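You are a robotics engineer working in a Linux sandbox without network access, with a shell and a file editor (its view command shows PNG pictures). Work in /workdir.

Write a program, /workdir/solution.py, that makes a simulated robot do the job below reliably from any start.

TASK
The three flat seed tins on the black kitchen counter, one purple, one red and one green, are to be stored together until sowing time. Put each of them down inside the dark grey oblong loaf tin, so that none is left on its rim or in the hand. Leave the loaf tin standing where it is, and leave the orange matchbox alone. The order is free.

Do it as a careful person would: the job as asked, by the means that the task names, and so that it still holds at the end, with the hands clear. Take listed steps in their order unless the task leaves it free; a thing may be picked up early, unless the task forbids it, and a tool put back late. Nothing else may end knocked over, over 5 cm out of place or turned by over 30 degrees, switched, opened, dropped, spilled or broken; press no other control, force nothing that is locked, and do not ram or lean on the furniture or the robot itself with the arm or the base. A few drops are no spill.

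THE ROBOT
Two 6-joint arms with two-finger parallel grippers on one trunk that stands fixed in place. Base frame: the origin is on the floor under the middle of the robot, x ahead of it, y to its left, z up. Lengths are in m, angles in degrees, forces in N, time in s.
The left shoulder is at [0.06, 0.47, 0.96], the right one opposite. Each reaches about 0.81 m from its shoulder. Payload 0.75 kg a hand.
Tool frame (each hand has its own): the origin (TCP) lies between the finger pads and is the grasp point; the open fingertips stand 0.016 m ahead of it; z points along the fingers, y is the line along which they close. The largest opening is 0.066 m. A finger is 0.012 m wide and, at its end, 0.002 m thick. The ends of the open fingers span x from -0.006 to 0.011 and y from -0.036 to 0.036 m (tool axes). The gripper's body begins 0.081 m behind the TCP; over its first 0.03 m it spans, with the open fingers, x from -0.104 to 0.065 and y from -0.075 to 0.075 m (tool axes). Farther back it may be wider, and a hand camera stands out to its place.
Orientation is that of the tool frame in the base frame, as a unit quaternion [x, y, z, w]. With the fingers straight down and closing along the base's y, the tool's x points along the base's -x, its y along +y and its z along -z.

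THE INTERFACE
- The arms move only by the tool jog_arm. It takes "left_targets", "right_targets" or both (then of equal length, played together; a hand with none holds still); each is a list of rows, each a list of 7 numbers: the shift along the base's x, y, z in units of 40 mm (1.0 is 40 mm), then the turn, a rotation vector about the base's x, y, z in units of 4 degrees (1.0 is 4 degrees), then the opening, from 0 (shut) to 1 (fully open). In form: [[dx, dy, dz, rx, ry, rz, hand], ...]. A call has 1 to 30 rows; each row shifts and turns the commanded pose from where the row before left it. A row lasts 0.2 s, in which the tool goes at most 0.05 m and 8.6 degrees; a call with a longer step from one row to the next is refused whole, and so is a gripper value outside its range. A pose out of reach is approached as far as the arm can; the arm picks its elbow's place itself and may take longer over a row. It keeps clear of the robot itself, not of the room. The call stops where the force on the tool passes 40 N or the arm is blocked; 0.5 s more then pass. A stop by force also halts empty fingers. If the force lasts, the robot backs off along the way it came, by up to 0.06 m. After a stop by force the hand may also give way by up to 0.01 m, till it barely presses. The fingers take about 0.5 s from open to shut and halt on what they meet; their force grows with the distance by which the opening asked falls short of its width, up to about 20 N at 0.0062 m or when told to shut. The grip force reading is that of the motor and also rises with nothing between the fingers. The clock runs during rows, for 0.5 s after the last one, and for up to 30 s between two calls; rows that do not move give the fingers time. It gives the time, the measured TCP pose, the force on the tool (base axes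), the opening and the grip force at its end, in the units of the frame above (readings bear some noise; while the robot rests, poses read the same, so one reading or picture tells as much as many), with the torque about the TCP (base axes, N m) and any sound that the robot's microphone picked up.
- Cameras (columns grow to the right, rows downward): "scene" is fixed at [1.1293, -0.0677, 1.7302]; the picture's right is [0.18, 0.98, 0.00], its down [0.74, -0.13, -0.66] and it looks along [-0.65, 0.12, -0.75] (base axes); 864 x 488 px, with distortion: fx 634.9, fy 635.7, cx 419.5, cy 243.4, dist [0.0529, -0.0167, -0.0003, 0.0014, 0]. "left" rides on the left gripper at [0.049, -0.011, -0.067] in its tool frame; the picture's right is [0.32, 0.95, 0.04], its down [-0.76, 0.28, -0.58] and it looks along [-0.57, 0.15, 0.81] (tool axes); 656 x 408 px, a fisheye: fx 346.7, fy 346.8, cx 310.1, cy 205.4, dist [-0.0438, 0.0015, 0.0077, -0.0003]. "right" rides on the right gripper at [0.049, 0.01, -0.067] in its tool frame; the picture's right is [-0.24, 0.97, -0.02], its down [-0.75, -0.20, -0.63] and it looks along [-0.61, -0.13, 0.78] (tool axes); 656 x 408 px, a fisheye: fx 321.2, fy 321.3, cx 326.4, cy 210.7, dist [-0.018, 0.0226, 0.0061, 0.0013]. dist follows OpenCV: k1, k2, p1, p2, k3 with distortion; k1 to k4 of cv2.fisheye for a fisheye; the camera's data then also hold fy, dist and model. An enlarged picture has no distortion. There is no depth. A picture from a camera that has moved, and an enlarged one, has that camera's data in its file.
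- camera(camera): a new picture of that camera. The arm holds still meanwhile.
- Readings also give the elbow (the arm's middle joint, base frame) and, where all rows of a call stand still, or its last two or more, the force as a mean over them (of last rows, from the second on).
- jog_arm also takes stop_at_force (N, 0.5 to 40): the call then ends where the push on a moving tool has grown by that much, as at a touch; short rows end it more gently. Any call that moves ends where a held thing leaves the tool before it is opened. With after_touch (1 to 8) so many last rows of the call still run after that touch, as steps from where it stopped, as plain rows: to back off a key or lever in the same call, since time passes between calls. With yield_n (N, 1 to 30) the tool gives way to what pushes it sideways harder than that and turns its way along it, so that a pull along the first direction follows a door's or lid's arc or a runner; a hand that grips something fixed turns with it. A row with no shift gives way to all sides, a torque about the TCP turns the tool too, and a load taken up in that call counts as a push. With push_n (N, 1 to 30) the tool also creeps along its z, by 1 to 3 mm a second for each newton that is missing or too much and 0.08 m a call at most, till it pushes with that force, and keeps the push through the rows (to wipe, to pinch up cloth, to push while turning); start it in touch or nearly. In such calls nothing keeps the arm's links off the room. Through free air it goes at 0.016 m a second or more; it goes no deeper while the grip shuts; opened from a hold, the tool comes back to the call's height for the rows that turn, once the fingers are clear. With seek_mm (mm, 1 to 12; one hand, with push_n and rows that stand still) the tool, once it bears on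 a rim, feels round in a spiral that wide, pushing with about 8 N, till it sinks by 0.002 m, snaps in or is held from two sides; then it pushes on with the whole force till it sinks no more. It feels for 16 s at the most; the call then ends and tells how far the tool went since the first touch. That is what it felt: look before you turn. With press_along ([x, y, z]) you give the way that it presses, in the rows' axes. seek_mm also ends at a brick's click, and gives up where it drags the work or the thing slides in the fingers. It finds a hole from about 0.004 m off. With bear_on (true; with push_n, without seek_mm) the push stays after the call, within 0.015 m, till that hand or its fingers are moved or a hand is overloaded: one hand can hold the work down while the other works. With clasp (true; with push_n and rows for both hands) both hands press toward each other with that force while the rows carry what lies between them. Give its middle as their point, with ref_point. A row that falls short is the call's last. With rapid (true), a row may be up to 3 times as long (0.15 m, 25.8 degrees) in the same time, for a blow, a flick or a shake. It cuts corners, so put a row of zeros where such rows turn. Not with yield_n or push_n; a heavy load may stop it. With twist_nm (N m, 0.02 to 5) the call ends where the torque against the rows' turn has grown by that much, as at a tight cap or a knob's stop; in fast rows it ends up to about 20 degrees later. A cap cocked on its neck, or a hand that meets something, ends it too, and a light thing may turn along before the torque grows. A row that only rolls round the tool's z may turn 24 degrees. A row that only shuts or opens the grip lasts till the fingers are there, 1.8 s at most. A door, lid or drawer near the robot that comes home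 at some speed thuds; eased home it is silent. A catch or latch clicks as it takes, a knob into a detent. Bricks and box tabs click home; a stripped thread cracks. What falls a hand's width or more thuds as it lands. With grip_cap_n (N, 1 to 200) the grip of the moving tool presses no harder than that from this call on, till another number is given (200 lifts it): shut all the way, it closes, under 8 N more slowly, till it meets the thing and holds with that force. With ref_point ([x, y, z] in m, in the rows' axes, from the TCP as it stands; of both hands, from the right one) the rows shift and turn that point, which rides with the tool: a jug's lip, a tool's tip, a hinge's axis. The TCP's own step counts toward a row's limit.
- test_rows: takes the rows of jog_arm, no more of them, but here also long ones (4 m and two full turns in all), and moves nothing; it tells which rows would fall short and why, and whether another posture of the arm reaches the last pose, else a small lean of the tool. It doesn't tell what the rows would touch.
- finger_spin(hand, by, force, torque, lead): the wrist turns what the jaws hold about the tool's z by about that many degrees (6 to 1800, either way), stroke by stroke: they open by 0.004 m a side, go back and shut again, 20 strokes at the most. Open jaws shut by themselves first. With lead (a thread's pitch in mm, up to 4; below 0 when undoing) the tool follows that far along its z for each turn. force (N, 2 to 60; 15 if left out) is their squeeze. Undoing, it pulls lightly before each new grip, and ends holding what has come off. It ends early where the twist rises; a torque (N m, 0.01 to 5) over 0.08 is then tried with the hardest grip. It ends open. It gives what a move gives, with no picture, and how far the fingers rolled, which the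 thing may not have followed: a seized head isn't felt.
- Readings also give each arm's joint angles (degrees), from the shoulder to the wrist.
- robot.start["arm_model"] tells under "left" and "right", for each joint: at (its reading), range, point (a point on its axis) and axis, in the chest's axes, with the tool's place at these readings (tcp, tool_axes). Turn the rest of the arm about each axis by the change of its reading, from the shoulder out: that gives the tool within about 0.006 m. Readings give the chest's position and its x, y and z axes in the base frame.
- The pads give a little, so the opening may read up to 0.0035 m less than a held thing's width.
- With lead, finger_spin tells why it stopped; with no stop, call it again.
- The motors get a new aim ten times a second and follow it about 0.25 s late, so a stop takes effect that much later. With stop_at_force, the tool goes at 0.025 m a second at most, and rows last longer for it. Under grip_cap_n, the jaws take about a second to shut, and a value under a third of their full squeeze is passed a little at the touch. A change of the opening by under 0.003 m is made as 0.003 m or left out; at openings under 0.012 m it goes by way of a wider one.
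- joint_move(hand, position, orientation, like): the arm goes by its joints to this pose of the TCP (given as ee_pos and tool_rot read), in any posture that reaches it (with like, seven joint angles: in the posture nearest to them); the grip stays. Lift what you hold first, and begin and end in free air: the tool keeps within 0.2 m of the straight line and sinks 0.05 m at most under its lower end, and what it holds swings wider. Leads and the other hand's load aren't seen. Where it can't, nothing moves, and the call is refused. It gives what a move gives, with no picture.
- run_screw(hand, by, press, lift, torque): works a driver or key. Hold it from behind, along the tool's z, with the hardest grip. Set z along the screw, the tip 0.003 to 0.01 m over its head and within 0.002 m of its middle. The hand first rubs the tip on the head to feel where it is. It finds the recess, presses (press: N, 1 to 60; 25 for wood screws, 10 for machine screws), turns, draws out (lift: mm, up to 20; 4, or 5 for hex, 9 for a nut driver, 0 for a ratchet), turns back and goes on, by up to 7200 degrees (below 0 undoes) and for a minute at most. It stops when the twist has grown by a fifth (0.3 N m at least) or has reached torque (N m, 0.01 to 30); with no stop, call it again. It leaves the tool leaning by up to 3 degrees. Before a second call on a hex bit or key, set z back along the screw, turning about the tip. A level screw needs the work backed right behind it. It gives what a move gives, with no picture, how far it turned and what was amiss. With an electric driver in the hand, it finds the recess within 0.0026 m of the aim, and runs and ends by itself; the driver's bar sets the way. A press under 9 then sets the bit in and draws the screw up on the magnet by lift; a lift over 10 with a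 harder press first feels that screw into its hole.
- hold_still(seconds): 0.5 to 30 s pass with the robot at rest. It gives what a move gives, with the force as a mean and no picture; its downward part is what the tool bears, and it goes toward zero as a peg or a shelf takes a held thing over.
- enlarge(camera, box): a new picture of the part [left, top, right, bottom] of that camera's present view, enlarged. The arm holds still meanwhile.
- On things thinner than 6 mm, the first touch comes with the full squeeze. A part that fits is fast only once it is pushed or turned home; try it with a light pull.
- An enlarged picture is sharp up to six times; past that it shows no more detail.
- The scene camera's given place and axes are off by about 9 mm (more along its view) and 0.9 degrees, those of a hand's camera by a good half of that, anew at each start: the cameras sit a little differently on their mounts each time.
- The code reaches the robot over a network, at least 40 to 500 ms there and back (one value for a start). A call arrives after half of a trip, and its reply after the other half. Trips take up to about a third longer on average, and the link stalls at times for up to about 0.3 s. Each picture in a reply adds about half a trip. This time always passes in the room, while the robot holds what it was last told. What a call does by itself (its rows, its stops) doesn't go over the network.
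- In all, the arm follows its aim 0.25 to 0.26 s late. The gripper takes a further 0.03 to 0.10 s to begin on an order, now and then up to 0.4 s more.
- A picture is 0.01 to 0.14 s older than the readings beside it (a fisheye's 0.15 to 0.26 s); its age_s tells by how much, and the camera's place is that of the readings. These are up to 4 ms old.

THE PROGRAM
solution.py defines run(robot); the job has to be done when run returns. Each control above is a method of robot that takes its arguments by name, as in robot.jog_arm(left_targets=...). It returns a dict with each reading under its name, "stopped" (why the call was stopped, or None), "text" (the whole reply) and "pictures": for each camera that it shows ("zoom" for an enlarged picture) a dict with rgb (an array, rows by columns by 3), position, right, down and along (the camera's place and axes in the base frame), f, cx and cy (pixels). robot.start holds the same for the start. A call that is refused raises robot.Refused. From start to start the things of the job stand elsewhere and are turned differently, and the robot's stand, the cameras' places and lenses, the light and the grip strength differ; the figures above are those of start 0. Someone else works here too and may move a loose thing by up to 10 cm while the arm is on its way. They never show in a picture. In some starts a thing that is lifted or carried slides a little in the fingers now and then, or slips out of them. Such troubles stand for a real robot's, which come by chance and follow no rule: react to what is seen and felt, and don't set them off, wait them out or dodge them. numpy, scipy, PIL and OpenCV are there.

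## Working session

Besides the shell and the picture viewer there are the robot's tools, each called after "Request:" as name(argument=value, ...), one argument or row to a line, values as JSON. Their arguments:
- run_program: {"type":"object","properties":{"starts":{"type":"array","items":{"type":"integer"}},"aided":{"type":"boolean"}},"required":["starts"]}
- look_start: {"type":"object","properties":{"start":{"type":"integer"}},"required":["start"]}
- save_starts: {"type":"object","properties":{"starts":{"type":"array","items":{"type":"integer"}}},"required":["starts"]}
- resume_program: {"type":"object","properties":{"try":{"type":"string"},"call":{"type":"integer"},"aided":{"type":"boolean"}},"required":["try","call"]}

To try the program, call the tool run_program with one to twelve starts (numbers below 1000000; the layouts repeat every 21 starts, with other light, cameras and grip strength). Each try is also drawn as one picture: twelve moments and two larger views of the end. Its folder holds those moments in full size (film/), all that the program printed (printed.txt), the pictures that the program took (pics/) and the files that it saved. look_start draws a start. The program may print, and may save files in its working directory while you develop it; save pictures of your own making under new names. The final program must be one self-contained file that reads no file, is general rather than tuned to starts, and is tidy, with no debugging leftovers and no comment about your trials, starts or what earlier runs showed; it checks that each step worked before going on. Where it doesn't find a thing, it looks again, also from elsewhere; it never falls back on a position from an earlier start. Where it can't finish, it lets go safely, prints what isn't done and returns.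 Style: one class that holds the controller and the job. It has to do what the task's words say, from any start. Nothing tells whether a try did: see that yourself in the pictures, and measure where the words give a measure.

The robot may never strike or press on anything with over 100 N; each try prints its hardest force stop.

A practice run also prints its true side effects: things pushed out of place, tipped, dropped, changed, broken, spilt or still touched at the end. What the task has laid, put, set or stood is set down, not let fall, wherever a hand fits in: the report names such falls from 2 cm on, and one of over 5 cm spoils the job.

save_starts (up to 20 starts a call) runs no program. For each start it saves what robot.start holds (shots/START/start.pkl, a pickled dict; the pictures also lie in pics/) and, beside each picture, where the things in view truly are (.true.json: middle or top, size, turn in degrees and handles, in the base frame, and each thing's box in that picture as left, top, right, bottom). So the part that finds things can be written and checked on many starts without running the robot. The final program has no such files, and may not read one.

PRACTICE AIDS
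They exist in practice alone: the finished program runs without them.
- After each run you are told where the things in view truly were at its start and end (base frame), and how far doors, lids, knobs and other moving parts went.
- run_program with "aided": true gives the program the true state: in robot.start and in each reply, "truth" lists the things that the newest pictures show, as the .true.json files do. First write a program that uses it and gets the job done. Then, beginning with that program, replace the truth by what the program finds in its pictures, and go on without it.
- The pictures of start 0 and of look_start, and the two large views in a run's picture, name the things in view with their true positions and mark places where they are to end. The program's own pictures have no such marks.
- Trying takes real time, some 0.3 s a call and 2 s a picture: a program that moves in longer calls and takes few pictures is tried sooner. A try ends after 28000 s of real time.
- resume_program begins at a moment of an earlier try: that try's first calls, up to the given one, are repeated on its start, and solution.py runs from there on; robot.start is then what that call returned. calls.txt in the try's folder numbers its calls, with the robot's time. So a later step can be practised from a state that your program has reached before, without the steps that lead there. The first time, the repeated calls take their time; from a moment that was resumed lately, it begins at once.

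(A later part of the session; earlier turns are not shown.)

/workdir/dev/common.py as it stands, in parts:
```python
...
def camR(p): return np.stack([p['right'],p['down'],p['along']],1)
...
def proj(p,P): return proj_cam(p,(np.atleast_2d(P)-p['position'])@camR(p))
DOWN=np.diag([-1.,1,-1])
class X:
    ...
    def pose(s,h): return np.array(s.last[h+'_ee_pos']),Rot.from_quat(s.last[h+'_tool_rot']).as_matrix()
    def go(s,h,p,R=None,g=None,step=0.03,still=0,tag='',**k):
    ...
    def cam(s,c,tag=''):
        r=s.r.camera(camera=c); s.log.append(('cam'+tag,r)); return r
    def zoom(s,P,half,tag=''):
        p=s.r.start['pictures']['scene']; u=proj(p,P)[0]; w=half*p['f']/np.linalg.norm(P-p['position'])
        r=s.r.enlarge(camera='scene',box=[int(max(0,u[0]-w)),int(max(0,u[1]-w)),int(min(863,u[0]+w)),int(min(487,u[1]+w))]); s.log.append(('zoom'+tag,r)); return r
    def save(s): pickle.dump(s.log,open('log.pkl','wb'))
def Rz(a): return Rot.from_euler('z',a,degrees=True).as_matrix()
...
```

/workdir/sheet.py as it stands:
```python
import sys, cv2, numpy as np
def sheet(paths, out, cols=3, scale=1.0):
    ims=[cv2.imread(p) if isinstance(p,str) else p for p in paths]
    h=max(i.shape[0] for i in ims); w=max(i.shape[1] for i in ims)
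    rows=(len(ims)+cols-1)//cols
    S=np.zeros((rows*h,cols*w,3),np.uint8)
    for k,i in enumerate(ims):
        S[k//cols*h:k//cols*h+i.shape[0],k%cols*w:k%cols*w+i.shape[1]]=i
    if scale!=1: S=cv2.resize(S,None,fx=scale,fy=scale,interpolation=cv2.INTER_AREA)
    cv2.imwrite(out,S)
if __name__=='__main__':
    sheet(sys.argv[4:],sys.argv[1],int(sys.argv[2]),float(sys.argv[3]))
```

```bash
cd /workdir; cat >> dev/common.py <<'E'
class Kin:
    def __init__(s,m,chest):
        idx=[0,1,3,4,5,6]
        s.at=np.array(m['at'])[idx]; s.pt=np.array(m['point'])[idx]+chest; s.ax=np.array(m['axis'])[idx]; s.ax/=np.linalg.norm(s.ax,axis=1)[:,None]
        s.tcp=np.array(m['tcp'])+chest; s.R=Rot.from_matrix(np.array(m['tool_axes']).T).as_matrix()
    def fk(s,q,jac=False):
        R=np.eye(3); t=np.zeros(3); A=[];P=[]
        for a,p,d in zip(s.ax,s.pt,np.radians(q-s.at)):
            A.append(R@a);P.append(R@p+t)
            r=Rot.from_rotvec(a*d).as_matrix(); t=t+R@(p-r@p); R=R@r
        p=R@s.tcp+t
        if jac: return p,R@s.R,np.array([np.r_[np.cross(a,p-o),a] for a,o in zip(A,P)]).T
        return p,R@s.R
    def ik(s,p,R,q):
        q=np.array(q,float)
        for i in range(40):
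            pp,RR,J=s.fk(q,True); e=np.r_[p-pp,Rot.from_matrix(R@RR.T).as_rotvec()]
            if np.linalg.norm(e)<1e-7: break
            q+=np.degrees(np.linalg.solve(J.T@J+1e-6*np.eye(6),J.T@e))
        return q
def Q(r,h): return np.array(r[h+'_joint angles'])[[0,1,3,4,5,6]]
E
cat > dev/a1.py <<'E'
import sys; sys.path.insert(0,'dev')
from common import *
L=pickle.load(open(sys.argv[1]+'/log.pkl','rb')); s=L[0][1]
K={h:Kin(s['arm_model'][h],np.array(s['chest position'])) for h in ('left','right')}
np.set_printoptions(precision=2)
for t,r in L:
    if t.startswith('go'):
        h=r['hand'];k=K[h];q=Q(r,h); p,R,J=k.fk(q,True)
        qc=k.ik(*r['cmd'],q); qm=k.ik(np.array(r[h+'_ee_pos']),Rot.from_quat(r[h+'_tool_rot']).as_matrix(),q)
        print(np.round((p-r[h+'_ee_pos'])*1e3,1),qm,qc-qm,J.T@np.r_[r[h+'_wrist_force'],r[h+'_moment']])
E
python3 dev/a1.py runs/003_start0; python3 sheet.py pics/a.png 2 1 runs/003_start0/pics/*zoom.png
```

```text
[-0.  -0.4 -0.2] [34.43 23.26 59.36  0.13 97.76 34.17] [ 0.26  0.92 -1.29 -0.1   0.02  0.47] [0.05 1.94 5.55 0.1  4.17 0.03]
[-0.2 -0.2 -0.2] [34.4  23.47 59.15  0.13 97.77 34.13] [ 0.29  0.71 -1.08 -0.1   0.02  0.51] [0.79 1.57 5.65 0.39 4.48 0.03]
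[ 0.1 -0.  -0.2] [34.4  23.47 59.15  0.13 97.77 34.13] [ 0.29  0.71 -1.08 -0.1   0.02  0.51] [-0.01  1.59  5.48  0.08  4.31  0.05]
[ 0.1 -0.  -0.2] [34.4  23.47 59.15  0.13 97.77 34.13] [ 0.29  0.71 -1.08 -0.1   0.02  0.51] [0.27 2.02 5.52 0.14 4.15 0.01]
[ 0.1 -0.2 -0.1] [ 34.1   24.48  57.51   1.18  99.08 -55.45] [ 0.61 -0.3   0.56 -1.22 -1.3   0.19] [0.32 1.97 4.99 0.08 3.36 0.06]
[-0.   0.2 -0.1] [  34.66   25.13   56.49   -0.18  100.12 -144.96] [ 0.04 -0.99  1.64  0.16 -2.44 -0.21] [ 0.09 -2.55 -3.13 -0.04 -1.22  0.02]
[-0.   0.2 -0.4] [ 34.2   25.11  57.87   0.95  98.63 -56.04] [ 0.5  -0.93  0.2  -0.99 -0.86  0.69] [ 0.23 -1.69 -3.75  0.04 -2.29 -0.03]
[ 0.1 -0.1  0.5] [34.39 25.12 59.28  0.36 96.95 33.92] [ 0.29 -0.93 -1.21 -0.33  0.84  0.72] [-0.13 -0.64 -4.83  0.03 -3.93 -0.03]
[ 0.1 -0.1  0.5] [34.39 25.12 59.28  0.36 96.95 34.04] [ 0.16 -0.51 -1.88 -0.33  1.09  0.47] [ 0.26  2.93  2.16  0.15  0.08 -0.01]
[ 0.1 -0.1 -0.5] [34.46 25.21 58.3   0.2  97.39 34.09] [-0.04 -0.18 -1.59 -0.17  0.91  0.28] [0.26 2.58 3.76 0.17 1.76 0.04]
[-0.3  0.4  0. ] [34.33 25.17 57.46  0.32 97.64 34.09] [-0.05  0.3  -1.44 -0.29  0.93  0.14] [-0.03  2.36  4.77  0.06  2.86  0.02]
[0.1 0.2 0. ] [34.18 25.2  56.7   0.31 97.94 33.95] [-0.04  0.7  -1.4  -0.29  0.89  0.15] [0.16 2.17 5.4  0.17 3.59 0.02]
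[ 0.1 -0.4  0.7] [34.1  25.56 55.93  0.19 98.16 33.85] [-0.09  0.78 -1.35 -0.16  0.95  0.12] [0.41 2.42 5.84 0.21 3.89 0.01]
[ 0.2 -0.4  0.2] [34.1  25.56 55.93  0.19 98.16 33.85] [ 0.05  0.34 -0.63 -0.16  0.67  0.25] [ 0.27 -2.34 -2.91  0.2  -1.25 -0.04]
[-0.3 -0.3 -0.1] [33.99 25.61 56.42  0.35 98.08 33.76] [ 0.29 -0.15 -0.4  -0.32  0.48  0.47] [-0.34 -2.1  -3.57 -0.03 -1.9   0.01]
[-0.1 -0.1  0. ] [34.12 25.52 57.37  0.25 97.69 33.87] [ 0.29 -0.49 -0.65 -0.23  0.61  0.49] [-0.39 -2.24 -4.49 -0.07 -2.64 -0.05]
[-0.2  0.1  0.4] [34.21 25.64 57.86  0.23 97.65 33.84] [ 0.34 -1.03 -0.46 -0.2   0.39  0.66] [-0.17 -1.16 -5.07 -0.03 -3.81 -0.04]
[-0.2  0.  -0.2] [34.41 25.5  58.97  0.23 97.09 34.05] [ 0.27 -1.32 -0.9  -0.21  0.69  0.59] [-0.11 -1.36 -6.17  0.04 -4.66 -0.06]
[-0.5  0.2  0.2] [34.67 25.51 58.95  0.24 97.1  34.3 ] [ 0.21 -1.04 -1.35 -0.21  0.86  0.53] [ 0.18  1.16 -1.99  0.15 -2.44 -0.06]
[-0.4 -0.2 -0. ] [34.7  25.42 58.96  0.27 97.02 34.34] [ 0.38 -0.66 -1.82 -0.24  1.12  0.69] [-0.48  3.37  2.72 -0.15  0.38 -0.06]
[-0.4  0.2  0.4] [34.95 25.57 58.32  0.31 97.36 34.59] [ 0.33 -0.5  -1.67 -0.28  0.97  0.64] [-0.31  3.1   3.21 -0.08  0.95 -0.03]
[ 0.2 -0.1  0.5] [35.16 25.44 58.14  0.21 97.32 34.79] [ 0.32 -0.07 -1.98 -0.18  1.19  0.64] [-0.58  3.01  3.84 -0.15  1.58 -0.02]
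[-0.1  0.3 -0.8] [35.32 25.45 57.64  0.17 97.55 35.07] [ 0.34  0.23 -1.97 -0.14  1.14  0.56] [ 0.68  2.89  4.38  0.34  2.18 -0.06]
[-0.3  0.3  0.5] [35.4  25.44 57.63  0.17 97.57 35.14] [ 0.07 -0.07 -1.46 -0.14  0.94  0.29] [-0.24  0.6   0.3  -0.05 -0.12 -0.05]
[-0.1  0.2  0.4] [35.3  25.42 57.85  0.24 97.47 35.16] [-0.02 -0.35 -1.19 -0.21  0.85  0.07] [ 0.33 -1.56 -4.81  0.24 -3.35  0.  ]
[-0.1  0.3  0.5] [35.   25.45 57.9   0.21 97.54 34.86] [ 0.08 -0.68 -0.77 -0.18  0.6   0.17] [ 0.73 -1.5  -5.    0.4  -3.57  0.01]
[-0.4  0.3  0.3] [34.86 25.51 57.88  0.27 97.59 34.62] [ 0.02 -1.04 -0.28 -0.24  0.37  0.22] [ 0.27 -1.24 -4.87  0.23 -3.58  0.02]
[-0.5 -0.2  0.2] [34.62 25.43 58.69  0.21 97.19 34.37] [ 0.06 -1.25 -0.62 -0.18  0.6   0.27] [ 0.19 -1.38 -6.04  0.17 -4.53  0.02]
[-0.4 -0.1  0.4] [34.61 25.52 58.58  0.24 97.45 34.36] [ 0.08 -1.27 -1.01 -0.21  0.76  0.28] [ 0.06  2.51  0.7   0.1  -1.01 -0.01]
[-0.1 -0.2  0.2] [34.65 25.45 58.55  0.21 97.72 34.4 ] [ 0.04 -1.13 -1.48 -0.19  0.93  0.24] [-0.02  2.94  1.65  0.06 -0.42  0.03]
[-0.3 -0.1 -0.1] [34.59 25.43 58.12  0.31 98.1  34.35] [ 0.09 -1.03 -1.57 -0.28  0.98  0.29] [0.17 3.4  2.4  0.16 0.02 0.03]
[-0.1  0.2  0.3] [34.59 25.46 58.16  0.25 98.35 34.35] [ 0.09 -0.96 -2.14 -0.22  1.17  0.29] [-0.04  3.56  1.82  0.09 -0.63  0.02]
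[-0.4  0.  -0.4] [34.58 25.51 57.4   0.28 98.91 34.34] [ 0.1  -0.93 -1.9  -0.25  1.06  0.3 ] [ 0.36  3.22  2.18  0.24 -0.08  0.05]
[-0.5 -0.1  0.3] [34.58 25.52 57.37  0.28 98.93 34.34] [ 0.1  -1.02 -1.35 -0.25  0.59  0.3 ] [-0.38  0.38 -3.72 -0.08 -3.45  0.02]
[-0.3  0.3  0.1] [34.56 25.42 57.47  0.27 98.5  34.31] [ 0.13 -1.01 -0.93 -0.24  0.58  0.33] [ 0.26 -1.23 -5.9   0.18 -4.53 -0.04]
[-0.1  0.1  0.4] [34.56 25.29 58.38  0.34 97.82 34.33] [ 0.12 -0.97 -1.31 -0.31  0.82  0.31] [-0.06 -0.92 -5.9   0.06 -4.69  0.03]
[-0.3  0.3  0.2] [34.58 25.27 58.91  0.24 97.38 34.33] [ 0.11 -1.02 -1.34 -0.21  0.84  0.32] [ 0.38 -1.57 -6.44  0.28 -4.78  0.01]
[-0.5  0.3  0. ] [34.55 25.26 59.01  0.27 97.13 34.3 ] [ 0.14 -1.07 -0.94 -0.24  0.65  0.34] [ 0.08 -1.25 -5.66  0.12 -4.23  0.04]
```

View /workdir/pics/a.png

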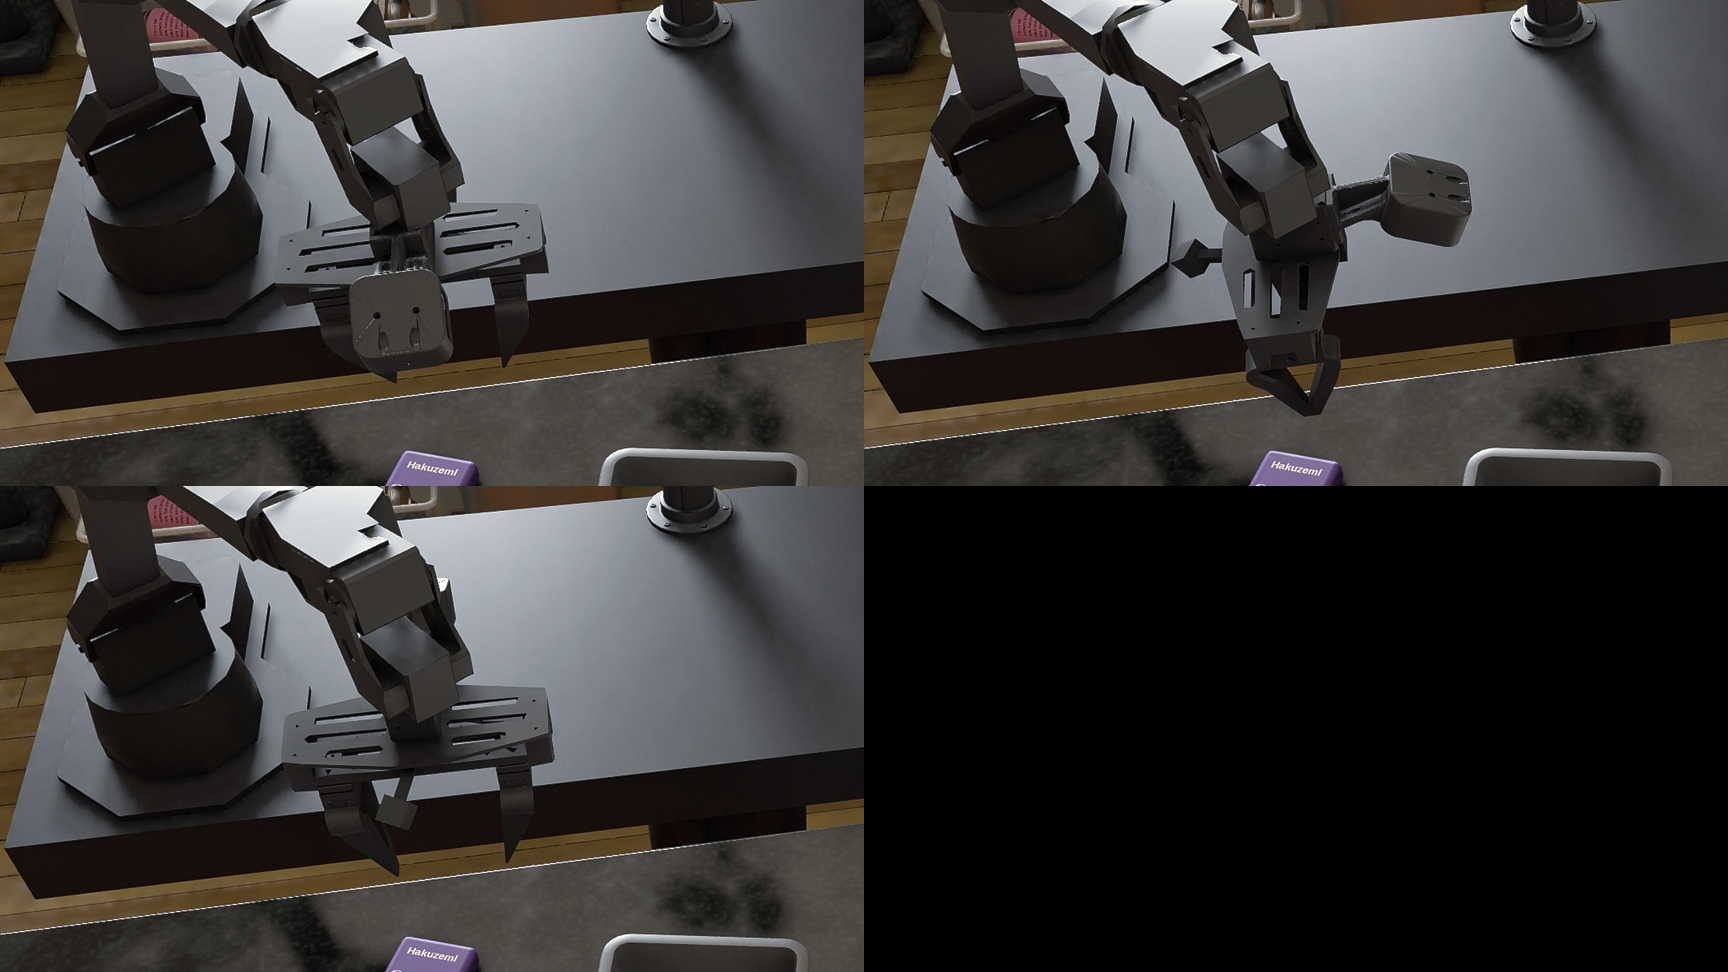

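```bash
cd /workdir; cat > dev/e2.py <<'E'
def run(robot):
    x=X(robot); h='right'
    p=robot.start['pictures']['scene']
    ray=camR(p)@np.array([(250-p['cx'])/p['f'],(165-p['cy'])/p['f'],1]); ray/=np.linalg.norm(ray)
    C=p['position']+ray*0.75
    z=p['down']-ray*(ray@p['down']); z/=np.linalg.norm(z)
    R=np.stack([ray,np.cross(z,ray),z],1)
    P=C+z*0.05
    for a in (0,90,179):
        x.go(h,P,R@Rz(-a)); x.zoom(C,.085)
    x.go(h,P,R@Rz(-90)); x.go(h,P,R,g=0,still=3); x.zoom(C,.085); x.cam(h)
    x.go(h,P,R,g=1,still=3);x.cam(h)
    T=[t for t in robot.start['truth'] if t['name']=='seed tin'][0]
    c=np.array(T['centre']); yaw=(T['yaw']+90)%180-90
    for dz in (0.15,0.08,0.045):
        x.go(h,c+[0,0,dz],Rz(yaw)@DOWN); x.cam(h)
    x.zoom(c,.08)
    r=robot.enlarge(camera=h,box=[150,50,500,300]); x.log.append(('zoomh',r)); print(r['text'])
    x.go(h,c+[0,0,.2])
    for t in robot.start['truth']:
        if 'centre' in t: x.zoom(np.array(t['centre']),.06 if t['name']=='seed tin' else .14)
    x.save()
E
cat dev/common.py dev/e2.py > solution.py
```

```text
(no output)
```

Request:
run_program(
  starts=[5],
  aided=true,
)

```text
start 5: the program ran to its end; ended at 22 s after 25 calls; force stops 0; side effects: none; picture: runs/004_start5/film.png
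truly, at the start (base frame, m): seed tin middle [0.435, -0.168, 0.926], turned 158.0 degrees; loaf tin top [0.568, -0.029, 0.92], turned -178.0 degrees; seed tin middle [0.61, -0.156, 0.926], turned -141.0 degrees; seed tin middle [0.509, 0.106, 0.926], turned 141.0 degrees; loaf tin middle [0.568, -0.029, 0.949], turned -178.0 degrees
truly, at the end (base frame, m): seed tin middle [0.435, -0.168, 0.926], turned 158.0 degrees; loaf tin top [0.568, -0.029, 0.92], turned -178.0 degrees; seed tin middle [0.61, -0.156, 0.926], turned -141.0 degrees; seed tin middle [0.509, 0.106, 0.926], turned 141.0 degrees; loaf tin middle [0.568, -0.029, 0.949], turned -178.0 degrees
truly, parts that move: peninsula top drawer slides from 0 (shut) to 410 (open) mm: 74.3 at the start, 74.3 to 74.3 on the way, 74.3 at the end
 t 2.0 cmd [ 0.5344 -0.1393  1.1718] err mm [-89.  -19.4  -1.1] deg [ 3.8 11.3 -2.1] F [-5.5, -6.2, -4.9] gap 0.066 None
 t 3.3 cmd [ 0.5344 -0.1393  1.1718] err mm [-88.6 -21.   -3.7] deg [ 39.3   0.1 -80.2] F [-6.4, -6.0, -4.7] gap 0.066 None
 t 4.7 cmd [ 0.5344 -0.1393  1.1718] err mm [-88.3 -23.2  -5. ] deg [  73.7  -18.7 -156.8] F [-4.4, -5.9, -3.2] gap 0.066 None
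 t 8.3 cmd [ 0.5344 -0.1393  1.1718] err mm [-85.1 -20.8 -16.4] deg [  89.    -5.  -148.3] F [16.0, 15.3, 13.0] gap 0.066 None
 t 10.7 cmd [ 0.5344 -0.1393  1.1718] err mm [-85.6 -21.3 -10.9] deg [  78.3  -13.2 -106.3] F [3.8, 0.1, -1.7] gap 0.0 None
 t 13.5 cmd [ 0.5344 -0.1393  1.1718] err mm [-86.1 -21.3 -11.3] deg [  78.2  -13.  -106.3] F [1.8, 2.5, -0.8] gap 0.0656 None
 t 14.8 cmd [ 0.435 -0.168  1.076] err mm [12.2  6.4 83.9] deg [ 32.9 -29.2 -97.3] F [-1.4, -3.4, -5.6] gap 0.0656 None
 t 16.2 cmd [ 0.435 -0.168  1.006] err mm [ 11.8   7.  151.4] deg [ 32.7 -29.  -97.2] F [9.7, 11.9, 11.4] gap 0.0656 None
 t 17.6 cmd [ 0.435 -0.168  0.971] err mm [ 13.9   6.7 178.3] deg [ 32.3 -28.9 -96.9] F [10.1, 11.4, 10.7] gap 0.0656 None
1.55 times; it has an f, cx and cy of its own
 t 20.4 cmd [ 0.435 -0.168  1.126] err mm [ 11.8   2.7 132.1] deg [ 35.1 -27.3 -99.6] F [-6.6, -5.2, -5.3] gap 0.0656 None
```

```bash
cd /workdir; python3 - <<'E'
import pickle
L=pickle.load(open('runs/004_start5/log.pkl','rb'))
for t,r in L[1:8]:
    if t=='go': print([l for l in r['text'].split('\n') if not l.startswith(('left','chest','right_wr','right_mo','right_fi','right_el'))])
E
python3 sheet.py pics/a.png 3 0.7 runs/004_start5/pics/*zoom.png
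```

```text
['clock: 2.0', 'right_ee_pos: [0.4454, -0.1587, 1.1707]', 'right_tool_rot: [-0.04, 0.984, -0.044, 0.168]', 'right_joint angles: [45.6, 35.8, 0.0, 14.9, -19.0, 117.1, 30.3]', 'right hand out of reach, approached as far as the arm can: row 6 (row 6: the arm is stretched; short by 0.009 m and 1.0 degrees)', "right joints allow a turn about the tool's z of: [140.0, -200.0]"]
['clock: 3.3', 'right_ee_pos: [0.4458, -0.1603, 1.1681]', 'right_tool_rot: [-0.07, 0.982, -0.057, 0.163]', 'right_joint angles: [45.7, 36.3, 0.0, 14.5, -19.6, 117.8, 26.5]', 'right hand out of reach, approached as far as the arm can: row 1 (row 1: the arm is stretched; short by 0.001 m and 4.0 degrees)', "right joints allow a turn about the tool's z of: [150.0, -200.0]"]
['clock: 4.7', 'right_ee_pos: [0.4461, -0.1625, 1.1668]', 'right_tool_rot: [-0.097, 0.98, -0.07, 0.159]', 'right_joint angles: [45.7, 36.9, 0.0, 13.8, -20.5, 118.7, 22.7]', 'right hand out of reach, approached as far as the arm can: row 1 (row 1: the arm is stretched; short by 0.001 m and 4.0 degrees)', "right joints allow a turn about the tool's z of: [150.0, -190.0]"]
['clock: 8.3', 'right_ee_pos: [0.4493, -0.1601, 1.1554]', 'right_tool_rot: [0.576, 0.775, 0.179, 0.19]', 'right_joint angles: [45.9, 13.8, 0.0, 58.6, -18.7, 83.6, 117.2]', "right joints allow a turn about the tool's z of: [50.0, -290.0]"]
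```

View /workdir/pics/a.png

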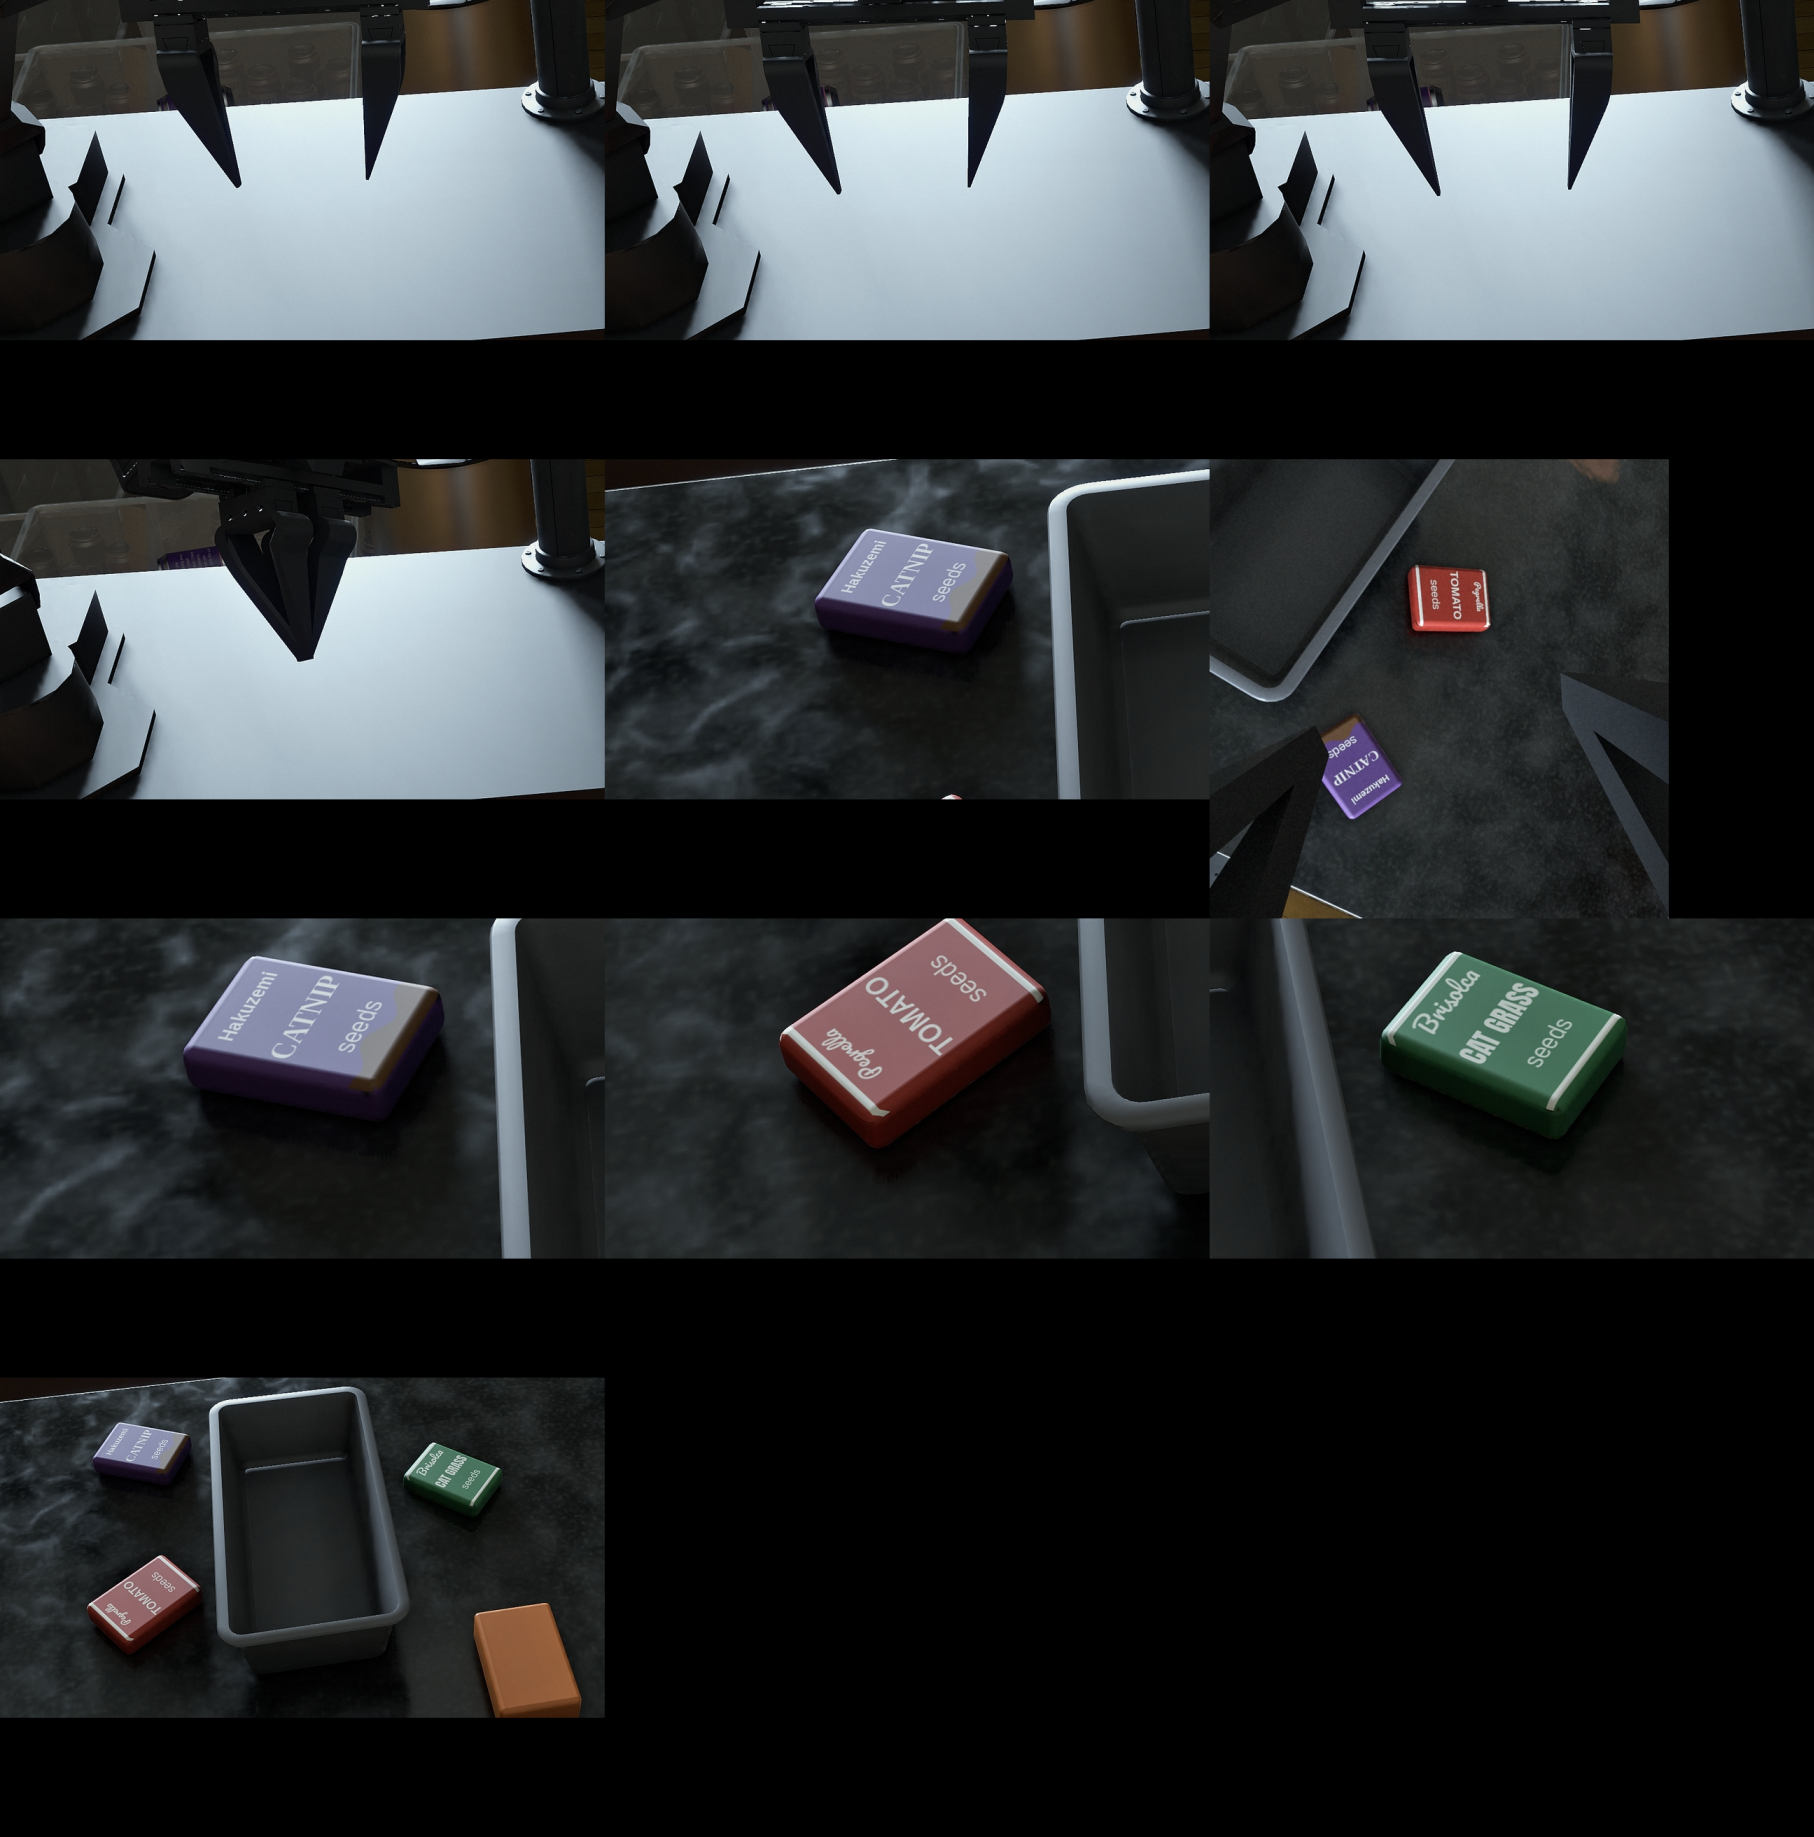

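```bash
cd /workdir; sed -i 's/ray\*0.75/ray*0.88/; s/(250-p/(225-p/; s/(165-p/(180-p/' dev/e2.py; sed -i '/for t in robot.start\[.truth.\]:$/,+1d' dev/e2.py; cat dev/common.py dev/e2.py > solution.py; tail -5 solution.py
```

```text
        x.go(h,c+[0,0,dz],Rz(yaw)@DOWN); x.cam(h)
    x.zoom(c,.08)
    r=robot.enlarge(camera=h,box=[150,50,500,300]); x.log.append(('zoomh',r)); print(r['text'])
    x.go(h,c+[0,0,.2])
    x.save()
```

Request:
run_program(
  starts=[5],
  aided=true,
)

```text
start 5: the program ran to its end; ended at 28 s after 21 calls; force stops 0; side effects: none; picture: runs/005_start5/film.png
truly, at the start (base frame, m): seed tin middle [0.435, -0.168, 0.926], turned 158.0 degrees; loaf tin top [0.568, -0.029, 0.92], turned -178.0 degrees; seed tin middle [0.61, -0.156, 0.926], turned -141.0 degrees; seed tin middle [0.509, 0.106, 0.926], turned 141.0 degrees; loaf tin middle [0.568, -0.029, 0.949], turned -178.0 degrees
truly, at the end (base frame, m): seed tin middle [0.435, -0.168, 0.926], turned 158.0 degrees; loaf tin top [0.568, -0.029, 0.92], turned -178.0 degrees; seed tin middle [0.61, -0.156, 0.926], turned -141.0 degrees; seed tin middle [0.509, 0.106, 0.926], turned 141.0 degrees; loaf tin middle [0.568, -0.029, 0.949], turned -178.0 degrees; peninsula top drawer middle [0.541, -0.198, 0.79], slid to 0.0743 (shut 0.0, open 0.41)
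truly, parts that move: peninsula top drawer slides from 0 (shut) to 410 (open) mm: 74.3 at the start, 74.3 to 74.3 on the way, 74.3 at the end
 t 1.9 cmd [ 0.4385 -0.1934  1.096 ] err mm [-4.   0.4  3.2] deg [0.8 0.3 0.9] F [1.9, 2.2, 6.6] gap 0.066 None
 t 5.5 cmd [ 0.4385 -0.1934  1.096 ] err mm [-2.8 -0.2 -0.6] deg [ 0.3  1.5 -0. ] F [-9.6, -10.0, -7.7] gap 0.066 None
 t 9.0 cmd [ 0.4385 -0.1934  1.096 ] err mm [-1.4 -2.7 -0.1] deg [-0.8  1.2 -1.3] F [-6.9, -8.4, -4.5] gap 0.066 None
 t 12.8 cmd [ 0.4385 -0.1934  1.096 ] err mm [-1.3 -0.4 -2.7] deg [-0.8  2.1  0.5] F [0.1, 1.3, 1.7] gap 0.066 None
 t 16.6 cmd [ 0.4385 -0.1934  1.096 ] err mm [ 1.5  1.1 -7.4] deg [-0.4  1.1  0.5] F [10.6, 11.2, 6.9] gap 0.0 None
 t 19.4 cmd [ 0.4385 -0.1934  1.096 ] err mm [ 1.8  0.7 -8.5] deg [-0.4  0.9  0.3] F [6.8, 6.2, 2.3] gap 0.0656 None
 t 21.8 cmd [ 0.435 -0.168  1.076] err mm [-2.1 -2.   0.5] deg [-0.2 -0.7  0.4] F [-19.0, -14.2, -12.4] gap 0.0656 None
 t 23.6 cmd [ 0.435 -0.168  1.006] err mm [-0.1  0.4 -6.6] deg [-0.8  0.5 -0.1] F [12.3, 9.9, 6.1] gap 0.0656 None
 t 25.1 cmd [ 0.435 -0.168  0.971] err mm [-1.8 -1.5 -5.4] deg [-0.7  0.4 -0.1] F [11.7, 8.7, 4.6] gap 0.0656 None
1.55 times; it has an f, cx and cy of its own
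 t 28.4 cmd [ 0.435 -0.168  1.126] err mm [-0.5 -2.2 -4.5] deg [-0.6  0.1 -0.3] F [-16.1, -12.4, -13.9] gap 0.0656 None
```

```bash
cd /workdir; cat > dev/a2.py <<'E'
import sys; sys.path.insert(0,'dev'); sys.path.insert(0,'.')
from common import *
from sheet import sheet
L=pickle.load(open('runs/005_start5/log.pkl','rb'))
ims=[];hs=[]
for t,r in L:
    if t=='go': last=r
    if t.startswith('zoom') and len(ims)<4:
        p=r['pictures']['zoom']; im=(255*(p['rgb'][...,::-1]/255)**0.6).astype(np.uint8).copy()
        P=np.array(last['right_ee_pos']);R=Rot.from_quat(last['right_tool_rot']).as_matrix()
        ax=0 if len(ims)==1 else 1
        for a in range(-100,101,10):
            for z in range(-140,21,10):
                v=np.zeros(3);v[ax]=a/1e3;v[2]=z/1e3
                u=proj(p,P+R@v)[0].astype(int); cv2.circle(im,tuple(map(int,u)),2 if a%50==0 and z%50==0 else 1,(0,0,255) if a==0 or z==0 else (0,255,255),-1)
        ims.append(im)
    if t=='cam': hs.append(r['pictures']['right']['rgb'][...,::-1])
    if t=='zoomh': hs.append(cv2.resize(r['pictures']['zoom']['rgb'][...,::-1],(408,408)))
sheet(ims,'pics/a.png',2); sheet(hs,'pics/b.png',3)
E
python3 dev/a2.py
```

```text
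(no output)
```

View /workdir/pics/a.png

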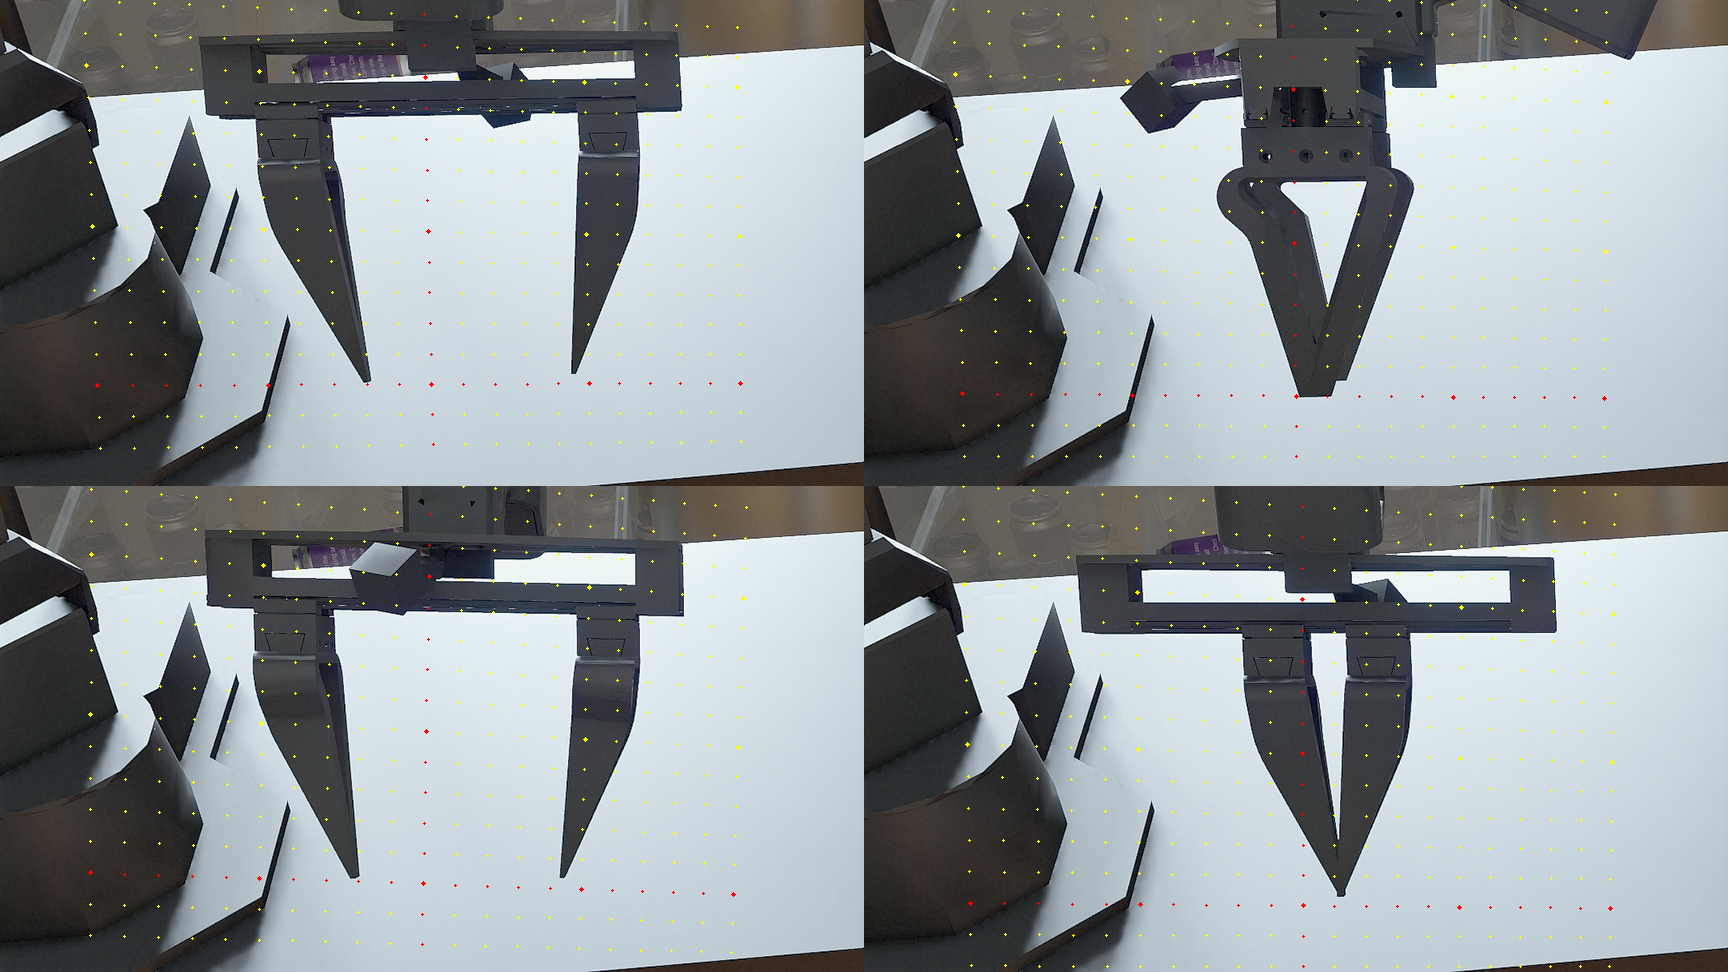

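View /workdir/pics/b.png

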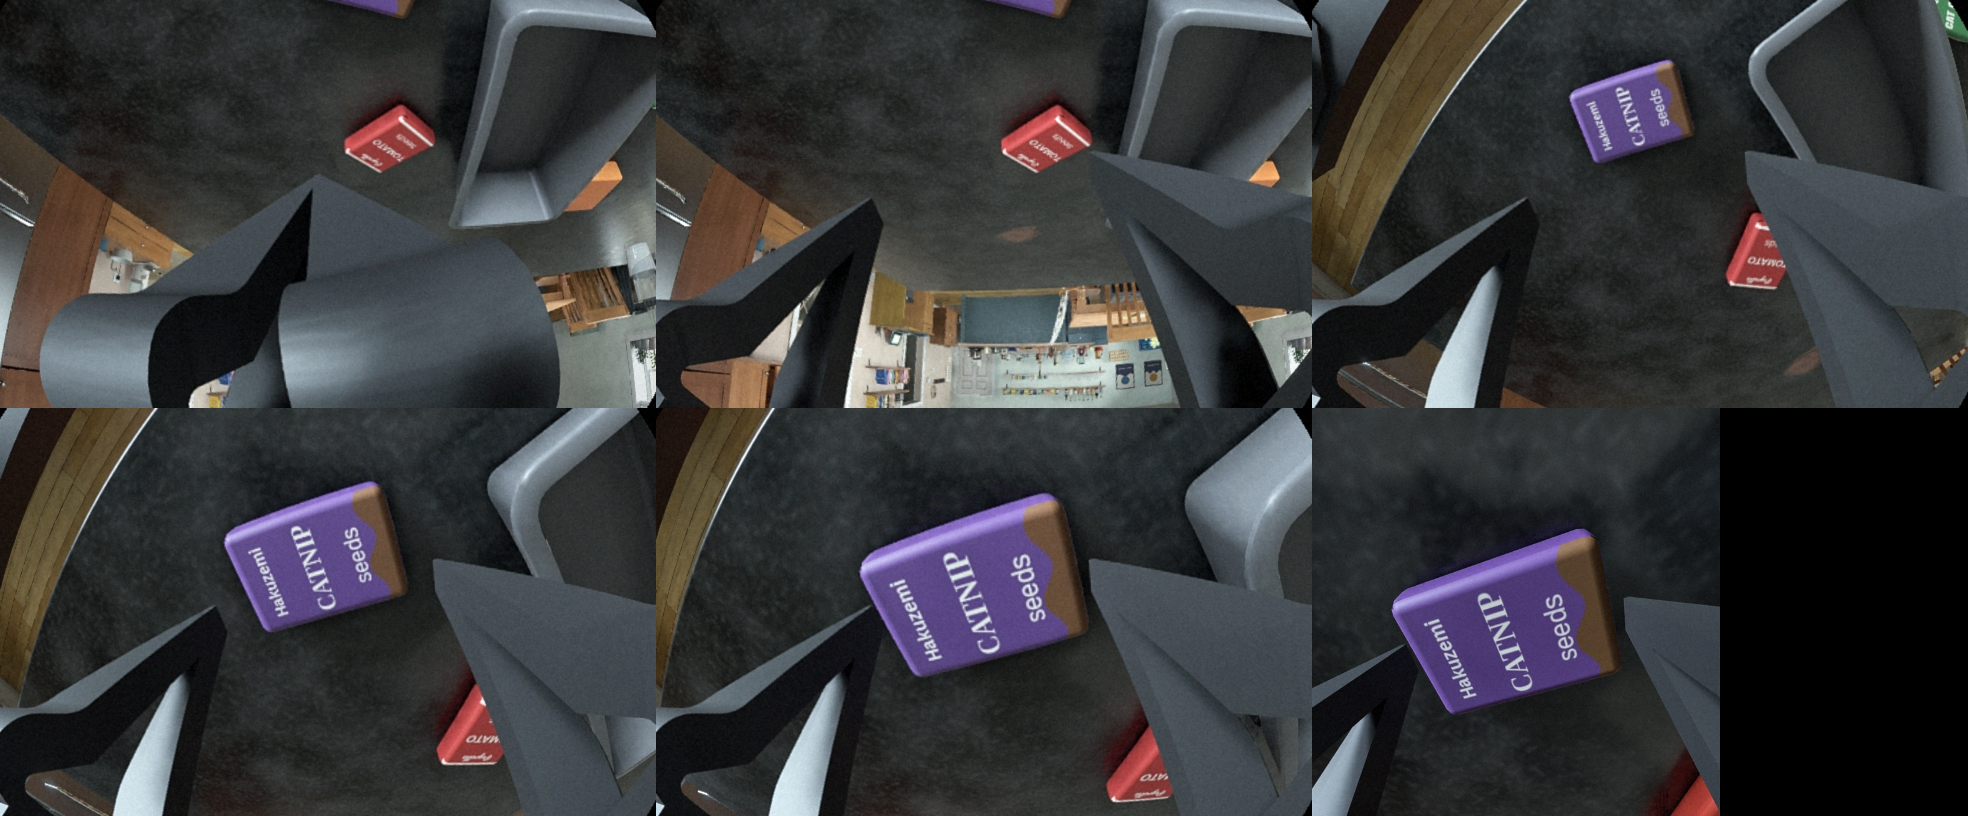

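```bash
cd /workdir; cat >> dev/common.py <<'E'
SH={'left':np.array([.06,.47,.96]),'right':np.array([.06,-.47,.96])}
L1,L2,L3,A1=0.30585,0.3,0.19974,np.radians(11.227)
def rz(a): c,s=np.cos(a),np.sin(a); return np.array([[c,-s,0],[s,c,0],[0,0,1]])
def ry(a): c,s=np.cos(a),np.sin(a); return np.array([[c,0,s],[0,1,0],[-s,0,c]])
def fk(h,q):
    B=rz(q[0]); F=B@ry(q[1]+q[2]); R=F@rz(q[3])@ry(q[4])@rz(q[5])
    return SH[h]+L1*(B@ry(q[1]+A1))[:,2]+L2*F[:,2]+L3*R[:,2],R
def ik(h,p,R):
    w=p-L3*R[:,2]-SH[h]; d=np.linalg.norm(w)
    if d>L1+L2: return None
    q0=np.arctan2(w[1],w[0]); bend=np.arccos((d*d-L1*L1-L2*L2)/(2*L1*L2))
    up=np.arctan2(np.hypot(w[0],w[1]),w[2])-np.arctan2(L2*np.sin(bend),L1+L2*np.cos(bend))
    W=(rz(q0)@ry(up+bend)).T@R
    return np.array([q0,up-A1,bend+A1,np.arctan2(W[1,2],W[0,2]),np.arccos(W[2,2]),np.arctan2(W[2,1],-W[2,0])])
def ok(q): 
    if q is None: return False
    d=np.degrees(q); return d[1]<67 and d[2]>25 and abs(d[3])<100 and 15<d[4]<122 and abs(d[5])<168
def goq(s,h,q,g=None,tag='',speed=1.,still=0,**k):
    p0,R0=s.cmd[h]; q0=ik(h,p0,R0)
    if g is not None: s.open[h]=g
    n=1
    while True:
        P=[fk(h,q0+(q-q0)*i/n) for i in range(n+1)]
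        rows=np.array([[*((b[0]-a[0])/.04),*(Rot.from_matrix(b[1]@a[1].T).as_rotvec(degrees=True)/4),s.open[h]] for a,b in zip(P,P[1:])])
        if np.linalg.norm(rows[:,:3],axis=1).max()<=.8*speed and np.linalg.norm(rows[:,3:6],axis=1).max()<=2*speed: break
        n+=1
    rows=rows.tolist()+[[0]*6+[s.open[h]]]*still
    for i in range(0,len(rows),30): s.last=s.r.jog_arm(**{h+'_targets':rows[i:i+30]},**k)
    p,R=s.cmd[h]=P[-1]; s.log.append(('go'+tag,{**s.last,'cmd':(p,R),'hand':h}))
    pm,Rm=s.pose(h); qm=ik(h,pm,Rm); f=lambda v:np.round(v,1)
    print(tag,n,s.last['clock'],'mm',f((pm-p)*1e3),'dq',f(np.degrees(q-q0)),'qc-qm',np.round(np.degrees(q-qm),2),'F',s.last[h+'_wrist_force'],s.last['stopped'],[k for k in s.last if 'reach' in k])
    return s.last
X.goq=goq
E
cat > dev/e3.py <<'E'
def run(robot):
    x=X(robot); h='right'
    P=np.array([0.45,-0.25,1.05])
    for i in range(2):
        x.goq(h,ik(h,P+[0,0,.05],DOWN)); x.goq(h,ik(h,P,DOWN),tag='ref')
    for sp in (1,1,.4):
        x.goq(h,ik(h,P,Rz(170)@DOWN),speed=sp); x.goq(h,ik(h,P,DOWN),speed=sp)
        x.goq(h,ik(h,P+[0,0,.05],DOWN)); x.goq(h,ik(h,P,DOWN),tag='ref')
    for i in range(2):
        x.goq(h,ik(h,P+[-.1,-.2,.05],DOWN)); x.goq(h,ik(h,P+[0,0,.05],DOWN)); x.goq(h,ik(h,P,DOWN),tag='ref')
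    x.goq(h,ik(h,P,DOWN),tag='wait',still=25)
    x.goq(h,ik(h,P+[0,0,.05],DOWN)); x.goq(h,ik(h,P,DOWN),tag='slow',speed=.15)
    q=ik(h,P,DOWN)
    for j in range(6):
        for d in (-3,-1,1,1,1,1):
            q=q.copy(); q[j]+=np.radians(d); x.goq(h,q,tag=f'j{j}')
    x.save()
E
cat dev/common.py dev/e3.py > solution.py
```

```text
(no output)
```

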